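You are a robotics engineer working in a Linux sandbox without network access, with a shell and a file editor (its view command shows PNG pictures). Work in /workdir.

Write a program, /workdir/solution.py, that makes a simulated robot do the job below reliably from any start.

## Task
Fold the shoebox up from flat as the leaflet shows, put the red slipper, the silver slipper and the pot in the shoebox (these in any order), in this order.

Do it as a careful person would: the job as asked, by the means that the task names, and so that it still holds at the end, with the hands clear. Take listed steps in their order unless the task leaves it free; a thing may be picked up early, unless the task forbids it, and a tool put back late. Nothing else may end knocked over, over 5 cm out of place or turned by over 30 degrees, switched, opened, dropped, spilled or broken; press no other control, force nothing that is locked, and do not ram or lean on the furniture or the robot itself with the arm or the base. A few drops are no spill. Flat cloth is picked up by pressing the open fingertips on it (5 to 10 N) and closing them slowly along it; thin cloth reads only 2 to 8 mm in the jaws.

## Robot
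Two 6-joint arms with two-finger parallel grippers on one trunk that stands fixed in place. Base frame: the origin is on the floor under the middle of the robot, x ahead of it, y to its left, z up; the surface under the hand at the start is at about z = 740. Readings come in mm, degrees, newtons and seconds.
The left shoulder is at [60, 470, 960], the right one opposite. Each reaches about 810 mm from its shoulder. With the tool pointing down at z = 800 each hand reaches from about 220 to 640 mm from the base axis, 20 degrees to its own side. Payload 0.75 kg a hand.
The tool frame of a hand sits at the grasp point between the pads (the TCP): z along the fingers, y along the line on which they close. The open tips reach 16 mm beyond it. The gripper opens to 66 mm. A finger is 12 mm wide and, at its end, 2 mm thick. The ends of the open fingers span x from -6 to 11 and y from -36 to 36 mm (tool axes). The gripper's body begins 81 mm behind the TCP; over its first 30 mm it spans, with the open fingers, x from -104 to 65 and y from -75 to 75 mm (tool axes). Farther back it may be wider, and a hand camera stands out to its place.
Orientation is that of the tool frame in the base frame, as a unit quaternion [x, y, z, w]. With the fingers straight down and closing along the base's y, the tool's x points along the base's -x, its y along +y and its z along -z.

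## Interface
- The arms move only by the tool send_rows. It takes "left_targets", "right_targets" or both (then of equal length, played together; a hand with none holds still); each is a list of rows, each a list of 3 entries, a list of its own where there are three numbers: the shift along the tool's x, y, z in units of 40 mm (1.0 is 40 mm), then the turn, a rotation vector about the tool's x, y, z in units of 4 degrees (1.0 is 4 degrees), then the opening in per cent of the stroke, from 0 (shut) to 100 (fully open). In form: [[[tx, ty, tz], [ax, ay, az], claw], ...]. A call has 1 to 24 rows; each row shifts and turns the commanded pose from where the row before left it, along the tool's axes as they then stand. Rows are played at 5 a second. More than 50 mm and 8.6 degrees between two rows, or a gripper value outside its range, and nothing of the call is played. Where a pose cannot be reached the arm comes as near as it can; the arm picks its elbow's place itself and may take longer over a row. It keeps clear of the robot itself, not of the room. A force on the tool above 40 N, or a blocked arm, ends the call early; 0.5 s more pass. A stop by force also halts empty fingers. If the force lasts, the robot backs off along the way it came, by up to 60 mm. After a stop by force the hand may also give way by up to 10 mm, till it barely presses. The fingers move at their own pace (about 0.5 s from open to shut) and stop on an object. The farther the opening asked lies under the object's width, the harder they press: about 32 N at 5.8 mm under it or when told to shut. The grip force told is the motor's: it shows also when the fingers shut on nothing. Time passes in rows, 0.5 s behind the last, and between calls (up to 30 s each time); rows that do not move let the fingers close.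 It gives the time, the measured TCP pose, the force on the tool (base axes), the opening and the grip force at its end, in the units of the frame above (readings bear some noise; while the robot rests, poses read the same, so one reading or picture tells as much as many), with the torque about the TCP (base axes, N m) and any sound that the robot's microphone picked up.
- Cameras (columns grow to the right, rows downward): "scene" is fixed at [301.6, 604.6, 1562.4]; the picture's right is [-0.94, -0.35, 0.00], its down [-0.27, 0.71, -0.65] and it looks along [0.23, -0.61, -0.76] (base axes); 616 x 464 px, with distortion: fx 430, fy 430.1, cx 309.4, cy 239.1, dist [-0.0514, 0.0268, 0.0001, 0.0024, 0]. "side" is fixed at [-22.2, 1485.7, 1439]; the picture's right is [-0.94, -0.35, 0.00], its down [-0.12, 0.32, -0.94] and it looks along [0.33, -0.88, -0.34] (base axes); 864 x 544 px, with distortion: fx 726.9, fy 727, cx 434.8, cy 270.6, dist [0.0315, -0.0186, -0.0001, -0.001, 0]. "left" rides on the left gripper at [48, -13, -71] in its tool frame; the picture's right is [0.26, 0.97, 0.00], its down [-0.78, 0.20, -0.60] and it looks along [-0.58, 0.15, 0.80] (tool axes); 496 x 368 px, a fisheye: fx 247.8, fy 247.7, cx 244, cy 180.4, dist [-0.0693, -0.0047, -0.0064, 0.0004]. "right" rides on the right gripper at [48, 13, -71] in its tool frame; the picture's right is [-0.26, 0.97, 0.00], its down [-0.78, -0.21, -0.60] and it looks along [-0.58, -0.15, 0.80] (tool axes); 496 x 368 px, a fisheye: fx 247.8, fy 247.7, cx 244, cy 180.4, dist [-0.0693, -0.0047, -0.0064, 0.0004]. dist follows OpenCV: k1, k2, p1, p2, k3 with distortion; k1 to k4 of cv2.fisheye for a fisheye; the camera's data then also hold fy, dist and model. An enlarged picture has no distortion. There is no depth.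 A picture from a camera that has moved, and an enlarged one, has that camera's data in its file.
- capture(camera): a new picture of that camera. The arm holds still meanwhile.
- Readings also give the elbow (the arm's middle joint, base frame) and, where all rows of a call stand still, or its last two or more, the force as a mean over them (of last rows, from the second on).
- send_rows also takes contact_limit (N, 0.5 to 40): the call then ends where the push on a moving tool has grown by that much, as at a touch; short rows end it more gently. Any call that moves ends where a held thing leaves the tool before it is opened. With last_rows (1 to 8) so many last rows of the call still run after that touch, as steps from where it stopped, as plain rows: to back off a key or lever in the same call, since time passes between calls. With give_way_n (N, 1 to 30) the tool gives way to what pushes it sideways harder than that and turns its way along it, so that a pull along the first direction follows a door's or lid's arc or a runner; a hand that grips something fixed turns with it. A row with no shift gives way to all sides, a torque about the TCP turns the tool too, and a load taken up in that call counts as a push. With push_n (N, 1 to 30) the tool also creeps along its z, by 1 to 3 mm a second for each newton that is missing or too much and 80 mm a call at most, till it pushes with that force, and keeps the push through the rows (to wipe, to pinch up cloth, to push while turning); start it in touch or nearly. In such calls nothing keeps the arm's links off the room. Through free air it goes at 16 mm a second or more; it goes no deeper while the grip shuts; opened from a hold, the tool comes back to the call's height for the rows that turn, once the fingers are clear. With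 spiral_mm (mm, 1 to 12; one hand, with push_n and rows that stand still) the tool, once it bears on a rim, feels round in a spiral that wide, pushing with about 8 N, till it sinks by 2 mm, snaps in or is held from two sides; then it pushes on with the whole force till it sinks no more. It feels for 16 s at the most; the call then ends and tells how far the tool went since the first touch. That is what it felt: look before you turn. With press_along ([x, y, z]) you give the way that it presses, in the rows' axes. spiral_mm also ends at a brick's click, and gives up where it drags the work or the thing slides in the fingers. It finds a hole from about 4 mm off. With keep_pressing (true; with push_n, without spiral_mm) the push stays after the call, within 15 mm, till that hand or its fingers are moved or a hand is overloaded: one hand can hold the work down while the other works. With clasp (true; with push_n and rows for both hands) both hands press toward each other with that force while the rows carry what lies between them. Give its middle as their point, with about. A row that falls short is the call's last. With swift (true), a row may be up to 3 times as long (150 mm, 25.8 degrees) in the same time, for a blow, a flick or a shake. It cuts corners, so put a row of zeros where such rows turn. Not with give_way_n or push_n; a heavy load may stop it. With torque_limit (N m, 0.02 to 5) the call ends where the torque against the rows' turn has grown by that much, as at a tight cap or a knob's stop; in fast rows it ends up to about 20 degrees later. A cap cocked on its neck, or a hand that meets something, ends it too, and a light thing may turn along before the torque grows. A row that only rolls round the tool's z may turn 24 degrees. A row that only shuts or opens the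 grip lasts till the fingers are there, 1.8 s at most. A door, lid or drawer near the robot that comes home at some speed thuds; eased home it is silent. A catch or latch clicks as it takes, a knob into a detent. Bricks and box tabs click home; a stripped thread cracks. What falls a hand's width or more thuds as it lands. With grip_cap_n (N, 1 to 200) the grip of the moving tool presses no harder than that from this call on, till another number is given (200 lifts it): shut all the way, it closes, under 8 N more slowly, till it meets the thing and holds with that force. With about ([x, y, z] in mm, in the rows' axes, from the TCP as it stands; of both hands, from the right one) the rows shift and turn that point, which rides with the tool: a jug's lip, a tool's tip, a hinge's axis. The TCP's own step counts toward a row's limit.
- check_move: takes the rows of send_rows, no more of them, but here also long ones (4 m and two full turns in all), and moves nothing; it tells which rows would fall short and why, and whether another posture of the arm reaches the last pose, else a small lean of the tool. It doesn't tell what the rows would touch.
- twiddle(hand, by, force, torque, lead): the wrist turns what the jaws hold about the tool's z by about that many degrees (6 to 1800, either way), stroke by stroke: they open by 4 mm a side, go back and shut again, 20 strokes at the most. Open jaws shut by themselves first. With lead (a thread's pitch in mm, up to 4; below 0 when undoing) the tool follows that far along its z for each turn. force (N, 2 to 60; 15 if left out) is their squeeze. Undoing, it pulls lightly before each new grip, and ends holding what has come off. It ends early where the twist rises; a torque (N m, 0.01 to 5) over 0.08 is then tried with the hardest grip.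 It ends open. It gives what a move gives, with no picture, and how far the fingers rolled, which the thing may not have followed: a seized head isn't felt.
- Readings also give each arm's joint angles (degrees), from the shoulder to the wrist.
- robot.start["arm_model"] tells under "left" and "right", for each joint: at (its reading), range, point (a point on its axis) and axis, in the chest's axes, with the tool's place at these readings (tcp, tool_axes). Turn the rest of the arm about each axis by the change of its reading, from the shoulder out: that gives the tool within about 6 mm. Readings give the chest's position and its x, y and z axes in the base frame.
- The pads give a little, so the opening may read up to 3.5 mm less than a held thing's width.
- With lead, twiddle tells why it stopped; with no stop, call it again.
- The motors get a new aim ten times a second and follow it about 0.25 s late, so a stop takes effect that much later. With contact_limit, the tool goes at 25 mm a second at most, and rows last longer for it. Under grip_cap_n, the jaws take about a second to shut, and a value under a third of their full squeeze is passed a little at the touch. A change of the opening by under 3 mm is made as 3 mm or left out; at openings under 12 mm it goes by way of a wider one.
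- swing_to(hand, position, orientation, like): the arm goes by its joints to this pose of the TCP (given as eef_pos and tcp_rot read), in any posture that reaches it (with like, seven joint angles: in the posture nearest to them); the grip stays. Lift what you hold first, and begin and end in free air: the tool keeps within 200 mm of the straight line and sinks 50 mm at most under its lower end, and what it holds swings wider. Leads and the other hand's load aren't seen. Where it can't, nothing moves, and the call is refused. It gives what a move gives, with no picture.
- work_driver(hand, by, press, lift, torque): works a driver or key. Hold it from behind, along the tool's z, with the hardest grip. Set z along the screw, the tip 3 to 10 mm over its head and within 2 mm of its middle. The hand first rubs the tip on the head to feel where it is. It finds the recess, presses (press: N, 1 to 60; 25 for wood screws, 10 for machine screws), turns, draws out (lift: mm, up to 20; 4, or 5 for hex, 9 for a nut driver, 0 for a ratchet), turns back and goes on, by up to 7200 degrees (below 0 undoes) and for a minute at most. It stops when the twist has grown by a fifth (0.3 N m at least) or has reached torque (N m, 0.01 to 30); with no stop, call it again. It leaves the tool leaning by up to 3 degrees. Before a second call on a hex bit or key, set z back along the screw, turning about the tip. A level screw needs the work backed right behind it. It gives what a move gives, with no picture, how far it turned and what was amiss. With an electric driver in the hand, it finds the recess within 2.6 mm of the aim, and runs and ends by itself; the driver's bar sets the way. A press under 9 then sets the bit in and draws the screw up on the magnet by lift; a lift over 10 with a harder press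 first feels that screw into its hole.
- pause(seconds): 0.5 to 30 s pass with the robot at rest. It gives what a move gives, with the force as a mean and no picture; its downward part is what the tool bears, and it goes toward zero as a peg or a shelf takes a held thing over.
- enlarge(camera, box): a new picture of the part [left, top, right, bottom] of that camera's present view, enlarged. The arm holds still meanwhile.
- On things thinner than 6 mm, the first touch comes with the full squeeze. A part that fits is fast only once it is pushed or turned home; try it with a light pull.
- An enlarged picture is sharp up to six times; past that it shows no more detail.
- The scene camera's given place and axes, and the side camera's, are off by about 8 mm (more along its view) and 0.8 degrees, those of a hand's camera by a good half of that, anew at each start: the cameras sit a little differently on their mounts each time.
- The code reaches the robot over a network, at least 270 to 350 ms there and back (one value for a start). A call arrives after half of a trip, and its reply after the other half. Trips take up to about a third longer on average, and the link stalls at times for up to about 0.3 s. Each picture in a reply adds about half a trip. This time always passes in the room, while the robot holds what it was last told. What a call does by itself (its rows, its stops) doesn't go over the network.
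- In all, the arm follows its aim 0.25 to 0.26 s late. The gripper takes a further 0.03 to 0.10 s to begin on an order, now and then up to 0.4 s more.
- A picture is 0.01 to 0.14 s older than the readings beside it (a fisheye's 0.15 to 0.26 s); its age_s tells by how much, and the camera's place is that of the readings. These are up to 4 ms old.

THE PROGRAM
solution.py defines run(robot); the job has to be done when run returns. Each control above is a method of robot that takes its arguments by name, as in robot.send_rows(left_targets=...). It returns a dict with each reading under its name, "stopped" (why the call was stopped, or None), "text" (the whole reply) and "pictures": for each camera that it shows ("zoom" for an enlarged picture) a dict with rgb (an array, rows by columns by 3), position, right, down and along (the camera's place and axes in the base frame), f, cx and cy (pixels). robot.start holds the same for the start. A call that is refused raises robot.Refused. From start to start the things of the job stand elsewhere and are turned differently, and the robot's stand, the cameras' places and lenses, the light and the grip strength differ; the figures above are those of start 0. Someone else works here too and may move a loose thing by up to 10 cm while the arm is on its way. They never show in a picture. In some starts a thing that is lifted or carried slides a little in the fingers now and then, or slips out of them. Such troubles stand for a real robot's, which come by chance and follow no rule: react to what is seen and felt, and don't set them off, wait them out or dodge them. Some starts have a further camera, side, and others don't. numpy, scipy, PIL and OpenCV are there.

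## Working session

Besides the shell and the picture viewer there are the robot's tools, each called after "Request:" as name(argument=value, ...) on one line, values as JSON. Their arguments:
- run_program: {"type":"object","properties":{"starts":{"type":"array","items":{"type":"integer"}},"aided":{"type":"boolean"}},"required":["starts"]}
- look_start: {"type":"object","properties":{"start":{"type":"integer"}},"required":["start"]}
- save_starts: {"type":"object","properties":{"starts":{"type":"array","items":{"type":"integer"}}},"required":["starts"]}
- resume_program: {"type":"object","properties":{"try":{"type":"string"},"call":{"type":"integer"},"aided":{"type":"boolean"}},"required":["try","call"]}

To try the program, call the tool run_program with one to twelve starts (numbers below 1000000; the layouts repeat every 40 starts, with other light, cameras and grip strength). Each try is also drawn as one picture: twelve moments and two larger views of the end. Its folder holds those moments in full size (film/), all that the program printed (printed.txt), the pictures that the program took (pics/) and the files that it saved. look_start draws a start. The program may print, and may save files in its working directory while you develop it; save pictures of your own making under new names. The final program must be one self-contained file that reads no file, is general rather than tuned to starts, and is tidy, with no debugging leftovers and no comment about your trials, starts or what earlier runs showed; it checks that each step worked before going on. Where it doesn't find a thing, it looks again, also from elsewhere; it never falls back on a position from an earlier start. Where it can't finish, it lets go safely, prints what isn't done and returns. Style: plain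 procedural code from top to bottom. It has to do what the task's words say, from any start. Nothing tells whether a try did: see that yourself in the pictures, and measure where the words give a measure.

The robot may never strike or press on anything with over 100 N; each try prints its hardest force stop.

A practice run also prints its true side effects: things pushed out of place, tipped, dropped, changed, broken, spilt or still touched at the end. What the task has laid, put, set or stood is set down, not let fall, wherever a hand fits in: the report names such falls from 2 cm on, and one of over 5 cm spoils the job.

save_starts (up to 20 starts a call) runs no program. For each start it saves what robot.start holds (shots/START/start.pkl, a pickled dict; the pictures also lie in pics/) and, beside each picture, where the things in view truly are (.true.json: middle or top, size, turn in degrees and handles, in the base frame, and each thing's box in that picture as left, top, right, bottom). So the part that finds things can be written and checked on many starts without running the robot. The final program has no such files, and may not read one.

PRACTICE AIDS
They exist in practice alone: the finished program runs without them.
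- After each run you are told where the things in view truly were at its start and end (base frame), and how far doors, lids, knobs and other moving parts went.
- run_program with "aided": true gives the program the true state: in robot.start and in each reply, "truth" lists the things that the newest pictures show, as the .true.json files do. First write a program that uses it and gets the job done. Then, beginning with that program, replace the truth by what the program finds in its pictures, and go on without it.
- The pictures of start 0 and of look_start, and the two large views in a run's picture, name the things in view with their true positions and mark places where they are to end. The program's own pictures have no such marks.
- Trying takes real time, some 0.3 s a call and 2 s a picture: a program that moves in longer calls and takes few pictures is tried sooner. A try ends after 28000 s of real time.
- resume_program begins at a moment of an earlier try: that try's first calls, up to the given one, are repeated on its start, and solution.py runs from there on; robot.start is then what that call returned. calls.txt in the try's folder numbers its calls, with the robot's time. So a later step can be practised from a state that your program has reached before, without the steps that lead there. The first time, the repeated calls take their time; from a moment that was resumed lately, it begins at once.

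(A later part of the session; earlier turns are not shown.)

```bash
cd /workdir; ls; ls src dev tools; wc -l src/*.py; cat src/a_base.py
```

```text
dev
pics
runs
shots
solution.py
src
start0
tools
view
dev:
__pycache__
ctr
fold.py
kin.py
lib0.py
lib1.py
lib2.py
lib3.py
maps.pkl
vis0.py
wrap.py

src:
a_base.py
b_see.py
c_look.py
d_fold.py
e_plan.py
f_pack.py
g_run.py

tools:
__pycache__
calfit.py
cam.py
clear.py
dyn.py
geom.py
last.sh
lg.sh
mont.py
ov.py
plot.py
  350 src/a_base.py
  364 src/b_see.py
   22 src/c_look.py
  220 src/d_fold.py
  129 src/e_plan.py
  106 src/f_pack.py
   48 src/g_run.py
 1239 total
"""Fold the shoebox as the leaflet shows, then put the two slippers and the pot in it.

Lengths are in mm, forces in N, joint angles in radians and all other angles in degrees.
The box frame has u across the box (away from the robot), v along it (to the left) and z up from the table.
"""
import re
from types import SimpleNamespace

import cv2
import numpy as np
from scipy.ndimage import distance_transform_edt, map_coordinates
from scipy.optimize import least_squares
from scipy.spatial.transform import Rotation

HANDS = ('left', 'right')
SIDE = {'left': 1, 'right': -1}
OTHER = {'left': 'right', 'right': 'left'}
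U, V, W = np.eye(3)
TABLE = 740.0
TIP = 16.0
OPEN = 66.0
NO_FORCE = np.zeros(3)

S = SimpleNamespace()


class Stuck(Exception):
    """The job cannot go on."""


# ---------------------------------------------------------------- geometry

def sin(degrees):
    return np.sin(np.radians(degrees))


def cos(degrees):
    return np.cos(np.radians(degrees))


def about_y(a):
    return np.array([[np.cos(a), 0, np.sin(a)], [0, 1, 0], [-np.sin(a), 0, np.cos(a)]])


def about_z(a):
    return np.array([[np.cos(a), -np.sin(a), 0], [np.sin(a), np.cos(a), 0], [0, 0, 1]])


def heading(degrees):
    return np.array([cos(degrees), sin(degrees), 0])


def frame(rotation, position):
    T = np.eye(4)
    T[:3, :3], T[:3, 3] = rotation, position
    return T


def nudge(x):
    """The frame for a shift x[:3] and a rotation vector x[3:] in degrees."""
    return frame(Rotation.from_rotvec(np.radians(x[3:])).as_matrix(), x[:3])


def on_table(place):
    """The frame of a place (x, y, turn) on the table."""
    return frame(about_z(np.radians(place[2])), [place[0], place[1], TABLE])


def apply(T, points):
    return np.asarray(points, float) @ T[:3, :3].T + T[:3, 3]


def shifted(T, shift):
    return frame(T[:3, :3], T[:3, 3] + shift)


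def tool_pose(point, along, across, offset=0.0):
    """The tool pose with the fingers along `along`, closing along `across`, and `point` level with
    the fingertips, `offset` from their middle."""
    z = along / np.linalg.norm(along)
    y = across - z * (across @ z)
    y = y / np.linalg.norm(y)
    return frame(np.column_stack([np.cross(y, z), y, z]), np.asarray(point, float) - y * offset - z * TIP)


def step_count(A, B, mm, degrees):
    turn = np.degrees(Rotation.from_matrix(B[:3, :3] @ A[:3, :3].T).magnitude())
    return max(1, int(np.ceil(max(np.linalg.norm(B[:3, 3] - A[:3, 3]) / mm, turn / degrees) - 1e-6)))


def between(A, B, share):
    turn = Rotation.from_matrix(B[:3, :3] @ A[:3, :3].T).as_rotvec()
    return frame(Rotation.from_rotvec(turn * share).as_matrix() @ A[:3, :3], A[:3, 3] + (B[:3, 3] - A[:3, 3]) * share)


# ---------------------------------------------------------------- the arms

SHOULDER = {hand: np.array([60, 470 * SIDE[hand], 960.0]) for hand in HANDS}
UPPER_ARM, FOREARM, WRIST_TO_TCP, ELBOW_OFFSET = 305.85, 300.0, 199.8, np.radians(11.23)
JOINT_LOW = np.radians([-170, -100, 6, -170, -100, -168])
JOINT_HIGH = np.radians([170, 67, 172, 170, 120, 168])
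REACH = 578.0
# The platform that carries the arms: its front edge and its top, with a margin.
PLATFORM_X, PLATFORM_Z = 178.0, 865.0
# Outer points of a hand in its tool frame: the rail, the camera and the housing opposite the camera.
HAND_HULL = np.array([[0, 75, -81], [0, -75, -81], [66, 25, -65], [66, -25, -65], [-104, 22, -81], [-104, -22, -81],
                      [0, 38, TIP], [0, -38, TIP], [0, 0, -WRIST_TO_TCP]])
# Joint stiffness (N m per radian), and how far a joint rests off its aim (degrees), at no load and per N m of it.
STIFFNESS = np.array([210, 330, 300, 85, 85, 15.0])
SAG, SAG_PER_LOAD = np.array([0, 0, 0, 0, -0.1, -0.1]), np.array([0, -0.19, -0.09, -0.69, -0.64, 0])
DRAG, DRAG_PER_LOAD = np.array([0.16, 0.63, 0.39, 0.16, 0.2, 0.24]), np.array([0, 0.07, 0, 0.2, 0.19, 0])


def chain(hand, q):
    """The tool pose at the joint angles q, a point on each joint's axis, and the axes."""
    s, shoulder = SIDE[hand], SHOULDER[hand]
    base = about_z(-s * q[0])
    elbow = shoulder + base @ about_y(q[1] + ELBOW_OFFSET) @ W * UPPER_ARM
    forearm = base @ about_y(q[1] + q[2])
    wrist = elbow + forearm @ W * FOREARM
    rolled = forearm @ about_z(-s * q[3])
    tool = rolled @ about_y(q[4]) @ about_z(-s * q[5])
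    points = np.array([shoulder, shoulder, elbow, wrist, wrist, wrist])
    axes = np.array([-s * W, base @ V, base @ V, -s * forearm @ W, rolled @ V, -s * tool @ W])
    return frame(tool, wrist + tool @ W * WRIST_TO_TCP), points, axes


def wrist_reach(hand, T):
    return T[..., :3, 3] - T[..., :3, 2] * WRIST_TO_TCP - SHOULDER[hand]


def joints_for(hand, T):
    """The joint angles for one tool pose or an array of them."""
    s = SIDE[hand]
    x, y, z = np.moveaxis(wrist_reach(hand, T), -1, 0)
    azimuth, out = np.arctan2(y, x), np.hypot(x, y)
    bend = np.arccos(np.clip((out ** 2 + z ** 2 - UPPER_ARM ** 2 - FOREARM ** 2) / (2 * UPPER_ARM * FOREARM), -1, 1))
    raised = np.arctan2(out, z) - np.arctan2(FOREARM * np.sin(bend), UPPER_ARM + FOREARM * np.cos(bend))
    pitch = raised + bend
    ca, sa, cp, sp = np.cos(azimuth), np.sin(azimuth), np.cos(pitch), np.sin(pitch)
    forearm = np.moveaxis(np.array([[ca * cp, sa * cp, -sp], [-sa, ca, 0 * ca], [ca * sp, sa * sp, cp]]), (0, 1), (-2, -1))
    M = forearm @ T[..., :3, :3]
    return np.stack([-s * azimuth, raised - ELBOW_OFFSET, bend + ELBOW_OFFSET, -s * np.arctan2(M[..., 1, 2], M[..., 0, 2]),
                     np.arccos(np.clip(M[..., 2, 2], -1, 1)), -s * np.arctan2(M[..., 2, 1], -M[..., 2, 0])], -1)


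def slack(hand, T):
    """By how much (about mm) the arm can hold these poses within its reach and joints, clear of its platform."""
    q = joints_for(hand, T)
    hull = T[..., :3, :3] @ HAND_HULL.T + T[..., :3, 3:]
    return np.min([REACH - np.linalg.norm(wrist_reach(hand, T), axis=-1),
                   2 * np.degrees(np.minimum(q - JOINT_LOW, JOINT_HIGH - q).min(-1)),
                   2 * (np.degrees(q[..., 4]) - 8),
                   np.maximum(hull[..., 0, :] - PLATFORM_X, hull[..., 2, :] - PLATFORM_Z).min(-1)], axis=0)


def command_for(hand, q, sense, force=NO_FORCE):
    """The pose to command so that the soft joints rest at q and the fingertips push with `force`.
    `sense` (-1 to 1) is the way that each joint last moved, against its friction."""
    T, points, axes = chain(hand, q)

    def torques(at, push):
        return (axes * np.cross(at - points, push)).sum(1) / 1000

    weight = torques(apply(T, [-8, 0, 80 - WRIST_TO_TCP]), -8.83 * W)
    weight[:3] += torques((points[2] + points[3]) / 2, -6.87 * W)[:3]
    weight[:2] += torques((points[1] + points[2]) / 2, -7.85 * W)[:2]
    lag = SAG + SAG_PER_LOAD * weight + sense * (DRAG + DRAG_PER_LOAD * abs(weight))
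    return chain(hand, q + np.radians(lag) + torques(apply(T, W * TIP), force) / STIFFNESS)[0]


def true_pose(hand, q, errors=None):
    """Where the tool truly is at the readings q. The errors are six joint offsets, six of the arm's
    base and six of the camera's mount."""
    errors = S.arm[hand].errors if errors is None else errors
    return base_error(errors) @ chain(hand, q + np.radians(errors[:6]))[0]


def base_error(errors):
    middle = on_table([400, 0, 0])
    return middle @ nudge(errors[6:12]) @ np.linalg.inv(middle)


def readings_for(hand, T):
    errors = S.arm[hand].errors
    return joints_for(hand, np.linalg.inv(base_error(errors)) @ T) - np.radians(errors[:6])


def read_pose(hand):
    return frame(Rotation.from_quat(S.reply[hand + '_tcp_rot']).as_matrix(), S.reply[hand + '_eef_pos'])


def here(hand):
    return true_pose(hand, joints_for(hand, read_pose(hand)))


def opening(hand):
    return S.reply[hand + '_opening']


# ---------------------------------------------------------------- moving

def way(pose=None, jaws=None, force=None):
    """A waypoint. What is left out stays as it was."""
    return pose, jaws, force


def take_stock(hand):
    """Go on from where the hand is, pushing on nothing."""
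    arm = S.arm[hand]
    arm.q, arm.sense, arm.force = joints_for(hand, read_pose(hand)), np.zeros(6), NO_FORCE
    arm.goal = true_pose(hand, arm.q)
    arm.aim = arm.command = command_for(hand, arm.q, 0)


def plan_commands(hand, waypoints, mm, degrees, ease):
    """The commanded poses and openings that lead the true tool through the waypoints.
    Over the first `ease` of them the joints only take up their friction."""
    arm, path = S.arm[hand], []
    for pose, jaws, force in waypoints:
        pose = arm.goal if pose is None else pose
        jaws = arm.jaws if jaws is None else jaws
        force = arm.force if force is None else force
        if min(jaws, arm.jaws) < 12:
            arm.jaws = jaws
        count = max(step_count(arm.goal, pose, mm, degrees), int(np.linalg.norm(force - arm.force) / 6))
        for share in np.arange(1, count + 1) / count:
            path.append((readings_for(hand, between(arm.goal, pose, share)), arm.jaws + (jaws - arm.jaws) * share,
                         arm.force + (force - arm.force) * share))
        arm.goal, arm.jaws, arm.force = pose, jaws, force
    commands, turnabout = [], np.radians(0.06)
    if ease:
        sense = 0.8 * np.clip((path[-1][0] - arm.q) / turnabout, -1, 1)
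        commands = [(command_for(hand, arm.q, arm.sense + (sense - arm.sense) * k / ease), path[0][1])
                    for k in range(1, ease + 1)]
        arm.sense = sense
    for q, jaws, force in path:
        arm.sense, arm.q = np.clip(arm.sense + (q - arm.q) / turnabout, -1, 1), q
        commands.append((command_for(hand, q, arm.sense, force), jaws))
    return commands


def rows_for(commands):
    """Rows for each hand from its present command on, of equal number, and the command after each row."""
    rows, after = {hand: [] for hand in commands}, {hand: [S.arm[hand].command] for hand in commands}
    for k in range(max(map(len, commands.values()))):
        ends = {hand: c[min(k, len(c) - 1)] for hand, c in commands.items()}
        count = max(step_count(after[hand][-1], end[0], 45, 8) for hand, end in ends.items())
        for hand, (pose, jaws) in ends.items():
            start = after[hand][-1]
            for share in np.arange(1, count + 1) / count:
                after[hand].append(between(start, pose, share))
                step = np.linalg.inv(after[hand][-2]) @ after[hand][-1]
                turn = np.degrees(Rotation.from_matrix(step[:3, :3]).as_rotvec())
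                rows[hand].append([(step[:3, 3] / 40).tolist(), (turn / 4).tolist(), float(np.clip(jaws / OPEN * 100, 0, 100))])
    return rows, after


def note(reply):
    """Keep a reply. A stop takes the push off both arms."""
    S.reply = reply
    S.heard += reply.get('heard') or ''
    if reply['stopped']:
        for hand in HANDS:
            S.arm[hand].command = command_for(hand, joints_for(hand, read_pose(hand)), 0)
    return reply['stopped']


def play(commands, persist, **options):
    """Send the commands. With `persist`, go on when something springs out of the jaws."""
    for hand in HANDS:
        arm = S.arm[hand]
        if hand not in commands and arm.force.any() and not np.allclose(arm.command, arm.aim):
            rows = rows_for({hand: [(arm.aim, arm.jaws)]})[0][hand]
            arm.command = arm.aim
            note(S.robot.send_rows(**{hand + '_targets': rows}))
    rows, after = rows_for(commands)
    for first in range(0, len(next(iter(rows.values()))), 24):
        for hand in rows:
            S.arm[hand].command = after[hand][min(first + 24, len(rows[hand]))]
        stop = note(S.robot.send_rows(**{hand + '_targets': r[first:first + 24] for hand, r in rows.items()}, **options))
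        if stop and persist and 'held thing' in stop:
            done = first + int(re.search(r'row (\d+)', stop).group(1))
            rest = {hand: [(pose, row[2] / 100 * OPEN) for pose, row in zip(after[hand][done:], rows[hand][done - 1:])]
                    for hand in rows}
            return play(rest, persist - 1, **options)
        if stop:
            for hand in rows:
                take_stock(hand)
            return False
    return True


def move_both(paths, mm=15, degrees=7, wait=0, ease=0, persist=4, **options):
    """Lead the hands through their waypoints, by at most `mm` and `degrees` a row. False if they were stopped."""
    commands = {}
    for hand, waypoints in paths.items():
        commands[hand] = plan_commands(hand, waypoints, mm, degrees, ease)
        commands[hand] += commands[hand][-1:] * wait
        S.arm[hand].aim = commands[hand][-1][0]
    return play(commands, persist, **options)


def move(hand, *waypoints, **options):
    return move_both({hand: waypoints}, **options)


def swing(hand, T):
    """Go to T through free air by the joints."""
    arm = S.arm[hand]
    q = readings_for(hand, T)
    sense = np.clip((q - arm.q) / np.radians(0.5), -1, 1)
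    command = command_for(hand, q, sense)
    try:
        reply = S.robot.swing_to(hand=hand, position=command[:3, 3].tolist(), like=np.insert(np.degrees(q), 2, 0).tolist(),
                                 orientation=Rotation.from_matrix(command[:3, :3]).as_quat().tolist())
    except S.robot.Refused:
        return False
    arm.q, arm.sense, arm.goal, arm.force, arm.command, arm.aim = q, sense, T, NO_FORCE, command, command
    if note(reply):
        take_stock(hand)
        return False
    return True


def lifted(T, height):
    """T, raised if need be so that its fingertips are `height` over the table."""
    return shifted(T, W * max(0, TABLE + TIP + height - T[2, 3]))


def rest_pose(hand):
    return tool_pose([330, 380 * SIDE[hand], TABLE + 220], -W, V)


def travel(hand, T, jaws=None, height=110):
    """Rise, and swing to a pose over T."""
    arm = S.arm[hand]
    if arm.goal[2, 3] < TABLE + TIP + height - 1 or arm.force.any():
        move(hand, way(force=NO_FORCE), way(lifted(arm.goal, 20)), way(lifted(arm.goal, height)), mm=25)
    if jaws is not None and abs(jaws - arm.jaws) > 1:
        move(hand, way(jaws=jaws), grip_cap_n=200)
    if not (swing(hand, lifted(T, height)) or swing(hand, rest_pose(hand)) and swing(hand, lifted(T, height))):
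        raise Stuck(f'the {hand} arm cannot get to its place')


def park(hand):
    if not np.allclose(S.arm[hand].goal, rest_pose(hand)):
        travel(hand, rest_pose(hand))
```

```bash
cd /workdir; cat src/b_see.py src/c_look.py
```

```text
# ---------------------------------------------------------------- pictures

# The map of the table: its near right corner, its size in cells and the size of a cell.
MAP_X, MAP_Y, MAP_SHAPE, CELL = 60.0, -720.0, (200, 360), 4.0


def picture(camera):
    """A new picture, with the camera's best known pose."""
    shot = S.robot.capture(camera=camera)['pictures'][camera]
    light = np.log(cv2.GaussianBlur(shot['rgb'].astype(np.float32), (0, 0), 0.7) + 8)
    view = SimpleNamespace(camera=camera, lens=shot, pose=camera_frame(shot), light=light)
    view.magenta = light[..., 0] + light[..., 2] - 2 * light[..., 1]
    view.lit = light[..., 0] > np.percentile(light[..., 0], 80) - 1.15
    if camera in HANDS:
        view.q = joints_for(camera, view.pose @ np.linalg.inv(S.arm[camera].mount))
        view.pose = camera_pose(camera, view.q, S.arm[camera].errors)
    return view


def camera_frame(shot):
    axes = np.column_stack([shot['right'], shot['down'], shot['along']])
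    return frame(Rotation.from_matrix(axes).as_matrix(), shot['position'])


def camera_pose(hand, q, errors):
    return true_pose(hand, q, errors) @ nudge(errors[12:]) @ S.arm[hand].mount


def pixels(view, points, pose=None):
    """Where points of the base frame show in the picture; far outside it if they do not."""
    lens, pose = view.lens, view.pose if pose is None else pose
    x, y, z = np.moveaxis((points - pose[:3, 3]) @ pose[:3, :3], -1, 0)
    k = lens.get('dist', np.zeros(5))
    angle = np.arctan2(np.hypot(x, y), z)
    if lens.get('model') == 'fisheye':
        scale = angle * np.polyval([k[3], k[2], k[1], k[0], 1], angle ** 2) / (np.hypot(x, y) + 1e-9)
        a, b, unseen = x * scale, y * scale, angle > 1.0
    else:
        a, b, unseen = x / np.maximum(z, 1), y / np.maximum(z, 1), angle > 0.85
        r2 = a * a + b * b
        gain = np.polyval([k[4], k[1], k[0], 1], r2)
        a, b = a * gain + 2 * k[2] * a * b + k[3] * (r2 + 2 * a * a), b * gain + 2 * k[3] * a * b + k[2] * (r2 + 2 * b * b)
    place = np.stack([lens['f'] * a + lens['cx'], lens.get('fy', lens['f']) * b + lens['cy']], -1)
    place[unseen] = -1000
    return place


def sample(image, places, outside=0.0):
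    return map_coordinates(image.astype(np.float32), [places[..., 1], places[..., 0]], order=1, cval=outside)


def disc(radius):
    return cv2.getStructuringElement(cv2.MORPH_ELLIPSE, (2 * radius + 1, 2 * radius + 1))


def map_points():
    i, j = np.indices(MAP_SHAPE)
    return np.stack([MAP_X + i * CELL, MAP_Y + j * CELL, np.full(MAP_SHAPE, TABLE)], -1)


def on_map(layer, points):
    """The values of a map at points of the base frame."""
    return map_coordinates(layer, [(points[..., 0] - MAP_X) / CELL, (points[..., 1] - MAP_Y) / CELL], order=1, mode='nearest')


# ---------------------------------------------------------------- the box

CARD = 1.7
HALF_WIDTH, HALF_LENGTH, EAR_HINGE, WALL = 76.0, 105.7, 103.4, 57.0
WALL_EDGE, FLAP_EDGE = 133.2, 223.0
WALL_NAME = {-1: 'front', 1: 'back'}


def box_panels():
    """Each panel of the blank: its parent, the direction in which it leaves it, its hinge's distance
    from the middle, and its outline as it lies flat, beginning at one end of the hinge."""
    panels = {'floor': (None, U, 0, [(-76, -105.7), (76, -105.7), (76, 105.7), (-76, 105.7)])}
    ear = np.array([(131.7, 103.4), (128.5, 152), (116, 174.3), (82, 174.3), (78.3, 170.5), (78.3, 103.4)])
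    for across, wall in WALL_NAME.items():
        outline = np.array([(76, -103.4), (133.2, -103.4), (133.2, 103.4), (76, 103.4)]) * [across, 1]
        panels[wall] = ('floor', U * across, HALF_WIDTH, outline)
        for hand, s in SIDE.items():
            panels[f'{hand} {wall} ear'] = (wall, V * s, EAR_HINGE, ear * [across, s])
    for hand, s in SIDE.items():
        parent = 'floor'
        for name, near, far, wide, narrow in (('outer', 105.7, 162.7, 77.2, 77.2), ('top', 162.7, 167.6, 74.5, 74.5),
                                              ('inner', 167.6, 223, 74.5, 71)):
            outline = np.array([(wide, near), (narrow, far), (-narrow, far), (-wide, near)]) * [1, s]
            panels[f'{hand} {name}'] = (parent, V * s, near, outline)
            parent = f'{hand} {name}'
    return {name: SimpleNamespace(parent=parent, out=out, hinge=hinge, outline=np.c_[outline, np.zeros(len(outline))])
            for name, (parent, out, hinge, outline) in panels.items()}


PANELS = box_panels()


def panel_frames(place, folds):
    """For each panel, the frame that carries its flat outline to where it stands."""
    frames = {}
    for name, panel in PANELS.items():
        if panel.parent is None:
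            frames[name] = shifted(on_table(place), W * CARD / 2)
        else:
            turn = Rotation.from_rotvec(np.cross(panel.out, W) * np.radians(folds[name])).as_matrix()
            frames[name] = frames[panel.parent] @ frame(turn, (np.eye(3) - turn) @ panel.out * panel.hinge)
    return frames


def faces(eye, place, folds):
    """As panel_frames, for the face of each panel that is turned to the eye."""
    return {name: shifted(T, T[:3, 2] * CARD / 2 * np.sign((eye - T[:3, 3]) @ T[:3, 2]))
            for name, T in panel_frames(place, folds).items()}


def cast(eye, points):
    """The points of the table that these points hide from the eye."""
    return (eye + (points - eye) * ((eye[2] - TABLE) / (eye[2] - points[..., 2:])))[..., :2]


def shadow(eye, place, folds, cell, size):
    """The part of the table that the box hides from the eye, as a square map round the box's middle."""
    mask = np.zeros((size, size), np.uint8)
    for name, T in faces(eye, place, folds).items():
        corners = (cast(eye, apply(T, PANELS[name].outline)) - place[:2]) / cell + size // 2
        cv2.fillConvexPoly(mask, np.round(corners[:, ::-1] * 16).astype(np.int32), 1, shift=4)
    return mask


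def box_cover(points, place, folds, eye):
    """Whether the box hides these points of the table from the eye."""
    cells = np.moveaxis(points[..., :2] - place[:2], -1, 0) / 2 + 250
    return map_coordinates(shadow(eye, place, folds, 2.0, 500), cells, order=0)


def edge_marks(name):
    """Marks along a flat panel's edges: each a point, one beside it on the edge and one inside the panel."""
    outline, marks = PANELS[name].outline, []
    for a, b in zip(outline, np.roll(outline, -1, 0)):
        length = np.linalg.norm(b - a)
        if length < 9:
            continue
        along = (b - a) / length
        inward = np.cross(W, along) * np.sign(np.cross(W, along) @ (outline.mean(0) - a))
        for point in a + np.linspace(2.5, length - 2.5, int(length / 4))[:, None] * along:
            tab = abs(point[1]) > FLAP_EDGE - 1 and 24 < abs(point[0]) < 57
            if not tab:
                marks.append([point, point + along, point + inward])
    return np.array(marks)


MARKS = {name: edge_marks(name) for name in PANELS}


def outline_marks(eye, place, folds):
    """For each panel, the marks that the eye sees against the table."""
    mask, chosen = shadow(eye, place, folds, 1.0, 900), {}
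    for name, T in faces(eye, place, folds).items():
        point, beside, inside = np.moveaxis(cast(eye, apply(T, MARKS[name])), 1, 0)
        normal = (beside - point)[:, ::-1] * [1, -1]
        normal /= np.linalg.norm(normal, axis=1, keepdims=True) + 1e-9
        depth = (normal * (inside - point)).sum(1)
        free = abs(depth) > 0.2
        for distance in (3, 7):
            beyond = point - normal * np.sign(depth)[:, None] * distance - place[:2] + 450
            free &= map_coordinates(mask, beyond.T, order=0) == 0
        chosen[name] = MARKS[name][free]
    return chosen


def search_box(views, place, folds, shift, turn):
    """The place within `shift` and `turn` of the given one where the box best covers the pink in the pictures."""
    size, best = 161, (-np.inf, place)
    pink = 0
    for view in views:
        evidence = np.clip((view.magenta - 0.05) / 0.1, -1, 1) * view.lit
        pink = pink + sample(evidence, pixels(view, map_points()))
    pink = np.pad(np.clip(pink, -1, 1), size // 2)
    near = np.linalg.norm(map_points()[..., :2] - place[:2], axis=-1) <= shift
    for angle in place[2] + np.arange(-turn, turn + 1, 3):
        mask = shadow(views[0].pose[:3, 3], np.r_[place[:2], angle], folds, CELL, size)
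        template = 2.0 * mask - cv2.dilate(mask, np.ones((17, 17), np.uint8))
        score = np.where(near, cv2.matchTemplate(pink, template.astype(np.float32), cv2.TM_CCORR) / abs(template).sum(), -1)
        cell = np.unravel_index(score.argmax(), MAP_SHAPE)
        if score[cell] > best[0]:
            best = score[cell], np.r_[map_points()[cell][:2], angle]
    return best[1], best[0]


def fit_edges(view, project, spread, radii):
    """Find the parameters x, of about the given spread, that lay the marks project(x) on the edges of the pink.
    Gives them, their covariance, and for each mark whether it could be seen and whether it lies on an edge."""
    x = np.zeros(len(spread))
    for radius in radii:
        point, beside, inside = np.moveaxis(project(x), 1, 0)
        normal = (beside - point)[:, ::-1] * [1, -1]
        normal /= np.linalg.norm(normal, axis=1, keepdims=True) + 1e-9
        normal *= -np.sign((normal * (inside - point)).sum(1, keepdims=True))
        offsets = np.arange(-radius - 1.5, radius + 1.6, 0.5)
        line = point[:, None] + normal[:, None] * offsets[:, None]
        magenta, lit = np.minimum(sample(view.magenta, line), 0.45), sample(view.lit, line) > 0.5
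        visible = lit[:, 6:] & lit[:, :-6]
        fall = (magenta[:, :-6] - magenta[:, 6:]) * visible * (magenta[:, 6:] < 0.15)
        found = fall.max(1) > max(0.08, 0.4 * np.percentile(fall.max(1), 90))
        peak = np.maximum(fall - 0.6 * fall.max(1, keepdims=True), 0) * (abs(np.arange(fall.shape[1]) - fall.argmax(1)[:, None]) <= 4)
        target = point + normal * ((peak @ offsets[3:-3]) / (peak.sum(1) + 1e-9))[:, None]
        prior = np.diag((max(1, radius / 2) / spread) ** 2)
        for _ in range(3):
            now = project(x)[:, 0]
            miss = ((now - target) * normal).sum(1)
            slope = np.stack([((project(x + step)[:, 0] - now) * normal).sum(1) / 0.05 for step in np.eye(len(x)) * 0.05], 1)
            weight = found * (abs(slope).max(1) < 100) / (1 + (miss / max(0.6, radius / 4)) ** 2)
            information = slope.T @ (slope * weight[:, None]) + prior
            x -= np.linalg.solve(information, slope.T @ (weight * miss) + prior @ x)
    return x, np.linalg.inv(information), visible.mean(1) > 0.8, found & (abs(miss) < 1.5)


# ---------------------------------------------------------------- finding the blank and calibrating the hands

# Poses for calibration: the camera's u, v and height over the blank, the way it faces, and the hand's lean
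# toward that way and to the left of it. They are given for the left hand.
CALIBRATION_VIEWS = ((0, 170, 320, -90, 0, 0), (-30, 130, 290, 0, 10, 0), (0, 110, 290, 80, 20, 0), (-40, 60, 210, 45, 0, 22),
                     (0, 210, 220, -90, -22, 0), (-90, 100, 210, -30, -10, -20), (60, 140, 220, -140, 15, 20),
                     (40, 130, 300, -185, 15, 0))
ERROR_SPREAD = np.array([0.4, 0.4, 0.4, 2, 2.5, 2, 5, 5, 2, 0.3, 0.3, 0.3, 4, 4, 4, 0.5, 0.5, 0.5])


def view_pose(hand, eye, facing, lean, side_lean=0):
    """A tool pose with the camera at `eye`, or as near to it as the arm can bring it."""
    back = W + np.tan(np.radians(lean)) * heading(facing) + np.tan(np.radians(side_lean)) * heading(facing + 90)
    T = tool_pose(NO_FORCE, -back, heading(facing + 90))
    T = shifted(T, eye - apply(T, S.arm[hand].mount[:3, 3]))
    shifts = np.array([r * heading(a) for r in range(0, 300, 10) for a in range(0, 360, 15)])
    poses = np.repeat(T[None], len(shifts), 0)
    poses[:, :3, 3] += shifts
    return poses[np.argmax(np.minimum(slack(hand, poses), 5))]


def find_blank():
    """Roughly where the flat blank lies."""
    views = [picture('scene')]
    for ahead, aside in ((350, 200), (450, 300), (300, 450)):
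        for hand, s in SIDE.items():
            travel(hand, view_pose(hand, np.array([ahead, aside * s, TABLE + 360]), -80 * s, 5), OPEN)
            views.append(picture(hand))
            park(hand)
        place, score = search_box(views, np.array([400.0, 0, 0]), S.folds, 400, 90)
        if score > 0.4:
            return place
    raise Stuck('the flat shoebox is not to be seen')


def measure_camera(view, place, radii):
    """The camera's pose in the frame of the flat blank, and its covariance; None if the blank does not show well."""
    view.pose = camera_pose(view.camera, view.q, S.arm[view.camera].errors)
    chosen = outline_marks(view.pose[:3, 3], place, S.folds)
    marks = apply(shifted(on_table(place), W * CARD), np.concatenate(list(chosen.values())))
    pivot = shifted(np.eye(4), W * 250)

    def pose(x):
        return view.pose @ pivot @ nudge(x) @ np.linalg.inv(pivot)

    x, covariance, visible, matched = fit_edges(view, lambda x: pixels(view, marks, pose(x)), np.repeat([1.2, 0.25], 3) * radii[0], radii)
    if matched.sum() < max(50, 0.5 * visible.sum()):
        return None
    return SimpleNamespace(view=view, pose=np.linalg.inv(on_table(place)) @ pose(x) @ pivot, pivot=pivot,
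                           whiten=np.linalg.inv(np.linalg.cholesky(covariance + np.diag([0.5] * 3 + [0.1] * 3) ** 2)))


def fit_errors(sights):
    """Fit the blank's place and both arms' errors to the measured camera poses. Gives each sight's misfit."""
    def misfits(x):
        errors, rows = dict(zip(HANDS, x[3:].reshape(2, -1))), []
        for sight in sights:
            hand = sight.view.camera
            off = np.linalg.inv(on_table(x[:3]) @ sight.pose) @ camera_pose(hand, sight.view.q, errors[hand]) @ sight.pivot
            rows.append(sight.whiten @ np.r_[off[:3, 3], np.degrees(Rotation.from_matrix(off[:3, :3]).as_rotvec())])
        return np.array(rows)

    start = np.r_[S.place, S.arm['left'].errors, S.arm['right'].errors]
    x = least_squares(lambda x: np.r_[misfits(x).ravel(), x[3:] / np.tile(ERROR_SPREAD, 2)], start,
                      loss='soft_l1', f_scale=2, max_nfev=12).x
    S.place = x[:3]
    for hand, errors in zip(HANDS, x[3:].reshape(2, -1)):
        S.arm[hand].errors = errors
        S.arm[hand].goal = true_pose(hand, S.arm[hand].q)
    return np.sqrt((misfits(x) ** 2).mean(1))


def calibrate():
    """Learn from pictures of the blank how far the hands truly are from their readings. Gives the pictures."""
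    for _ in range(3):
        S.place, views, sights = find_blank(), [], []
        for hand, s in SIDE.items():
            for u, v, height, facing, lean, side_lean in CALIBRATION_VIEWS:
                eye = apply(on_table(S.place), [u, v * s, height])
                travel(hand, view_pose(hand, eye, facing * s, lean, side_lean * s))
                views.append(picture(hand))
                sight = measure_camera(views[-1], search_box(views[-1:], S.place, S.folds, 120, 12)[0], (16, 12, 8, 5, 3, 3))
                if sight:
                    sights.append(sight)
                    if sum(other.view.camera == hand for other in sights) in (1, 3):
                        fit_errors(sights)
            park(hand)
        for _ in range(2):
            good = [sight for sight, misfit in zip(sights, fit_errors(sights)) if misfit < 2.5] if sights else []
            if good:
                fit_errors(good)
            sights = list(filter(None, (measure_camera(view, S.place, (8, 5, 3, 3)) for view in views)))
        if all(sum(sight.view.camera == hand for sight in good) >= 6 for hand in HANDS):
            return views
        for hand in HANDS:
            S.arm[hand].errors = np.zeros(18)
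            S.arm[hand].goal = true_pose(hand, S.arm[hand].q)
    raise Stuck('the hands cannot be calibrated on the flat shoebox')


def map_table(views):
    """Map how far each point lies inside the table's near edge, and how far it lies from the leaflet."""
    points = map_points()
    blank = box_cover(points, S.place, S.folds, W * 1e5) > 0
    near = np.linalg.norm(points[..., :2] - S.place[:2], axis=-1) < 380
    layers = []
    for view in views:
        place = pixels(view, points)
        lit = sample(view.lit, place) > 0.99
        red, green, blue = (sample(view.light[..., k], place) for k in range(3))
        if (blank & lit).any():
            yellow = green - blue - np.median((green - blue)[blank & lit])
            layer = [yellow / np.percentile(yellow[near & lit], 75), red - np.median(red[near & lit])]
            layers.append(np.ma.array(layer, mask=[~lit, ~lit]))
    wood, bright = np.ma.median(np.ma.array(layers), 0).filled(-1)
    y = np.arange(-500, 500, 10.0)

    def step_at(edge):
        line = np.stack([edge[0] + edge[1] * y, y], -1)
        return np.percentile(on_map(bright + 0.25 * wood, line + [5, 0]) - on_map(bright + 0.25 * wood, line - [5, 0]), 35)

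    edges = np.array([(x, slope) for x in range(130, int(S.place[0]) - 60, 2) for slope in np.arange(-0.1, 0.1, 0.005)])
    steps = np.array([step_at(edge) for edge in edges])
    farthest = edges[steps >= min(0.07, steps.max()), 0].max()
    x, slope = edges[np.argmax(steps * (edges[:, 0] > farthest - 14))]
    S.inside_table = points[..., 0] - x - slope * points[..., 1]
    other = (wood < 0.55) & (wood > -1) & (points[..., 0] > S.place[0]) & (cv2.dilate(np.uint8(blank), disc(1)) == 0)
    _, labels, stats, _ = cv2.connectedComponentsWithStats(cv2.morphologyEx(np.uint8(other), cv2.MORPH_OPEN, disc(7)))
    large = 1 + np.flatnonzero(stats[1:, cv2.CC_STAT_AREA] * CELL ** 2 > 15000)
    leaflet = cv2.dilate(np.uint8(np.isin(labels, large)), disc(5)) & other
    S.off_leaflet = (distance_transform_edt(1 - leaflet) - distance_transform_edt(leaflet)) * CELL
    for hand in HANDS:
        S.arm[hand].clear_view = np.sum([view.lit for view in views if view.camera == hand], 0) >= 2


def begin(robot):
    S.robot, S.reply, S.heard, S.arm = robot, robot.start, '', {}
    S.folds = {name: 0.0 for name in PANELS if name != 'floor'}
    S.creased, S.things = {'front': 0, 'back': 0}, {}
    for hand in HANDS:
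        mount = np.linalg.inv(read_pose(hand)) @ camera_frame(robot.start['pictures'][hand])
        S.arm[hand] = SimpleNamespace(mount=mount, errors=np.zeros(18), jaws=opening(hand))
        take_stock(hand)
    for hand in HANDS:
        park(hand)


# ---------------------------------------------------------------- looking at the box and the things

def look_at_box(hand):
    s = SIDE[hand]
    vantage = view_pose(hand, apply(on_table(S.place), [0, 130 * s, 270]), S.place[2] + 75 * s, 20)
    if step_count(S.arm[hand].goal, vantage, 20, 10) > 1:
        travel(hand, vantage, OPEN)
    view = picture(hand)


def look_down(hand, spot):
    """A picture from above a spot on the table."""
    toward = np.degrees(np.arctan2(*(SHOULDER[hand][:2] - spot)[::-1]))
    poses = [view_pose(hand, np.r_[spot, TABLE + 250], facing * SIDE[hand], 15) for facing in (0, 45, 90)]
    travel(hand, min(poses, key=lambda T: np.linalg.norm(apply(T, S.arm[hand].mount[:3, 3])[:2] - spot) // 10), OPEN)
    return picture(hand)


def find_thing(name):
    pass
```

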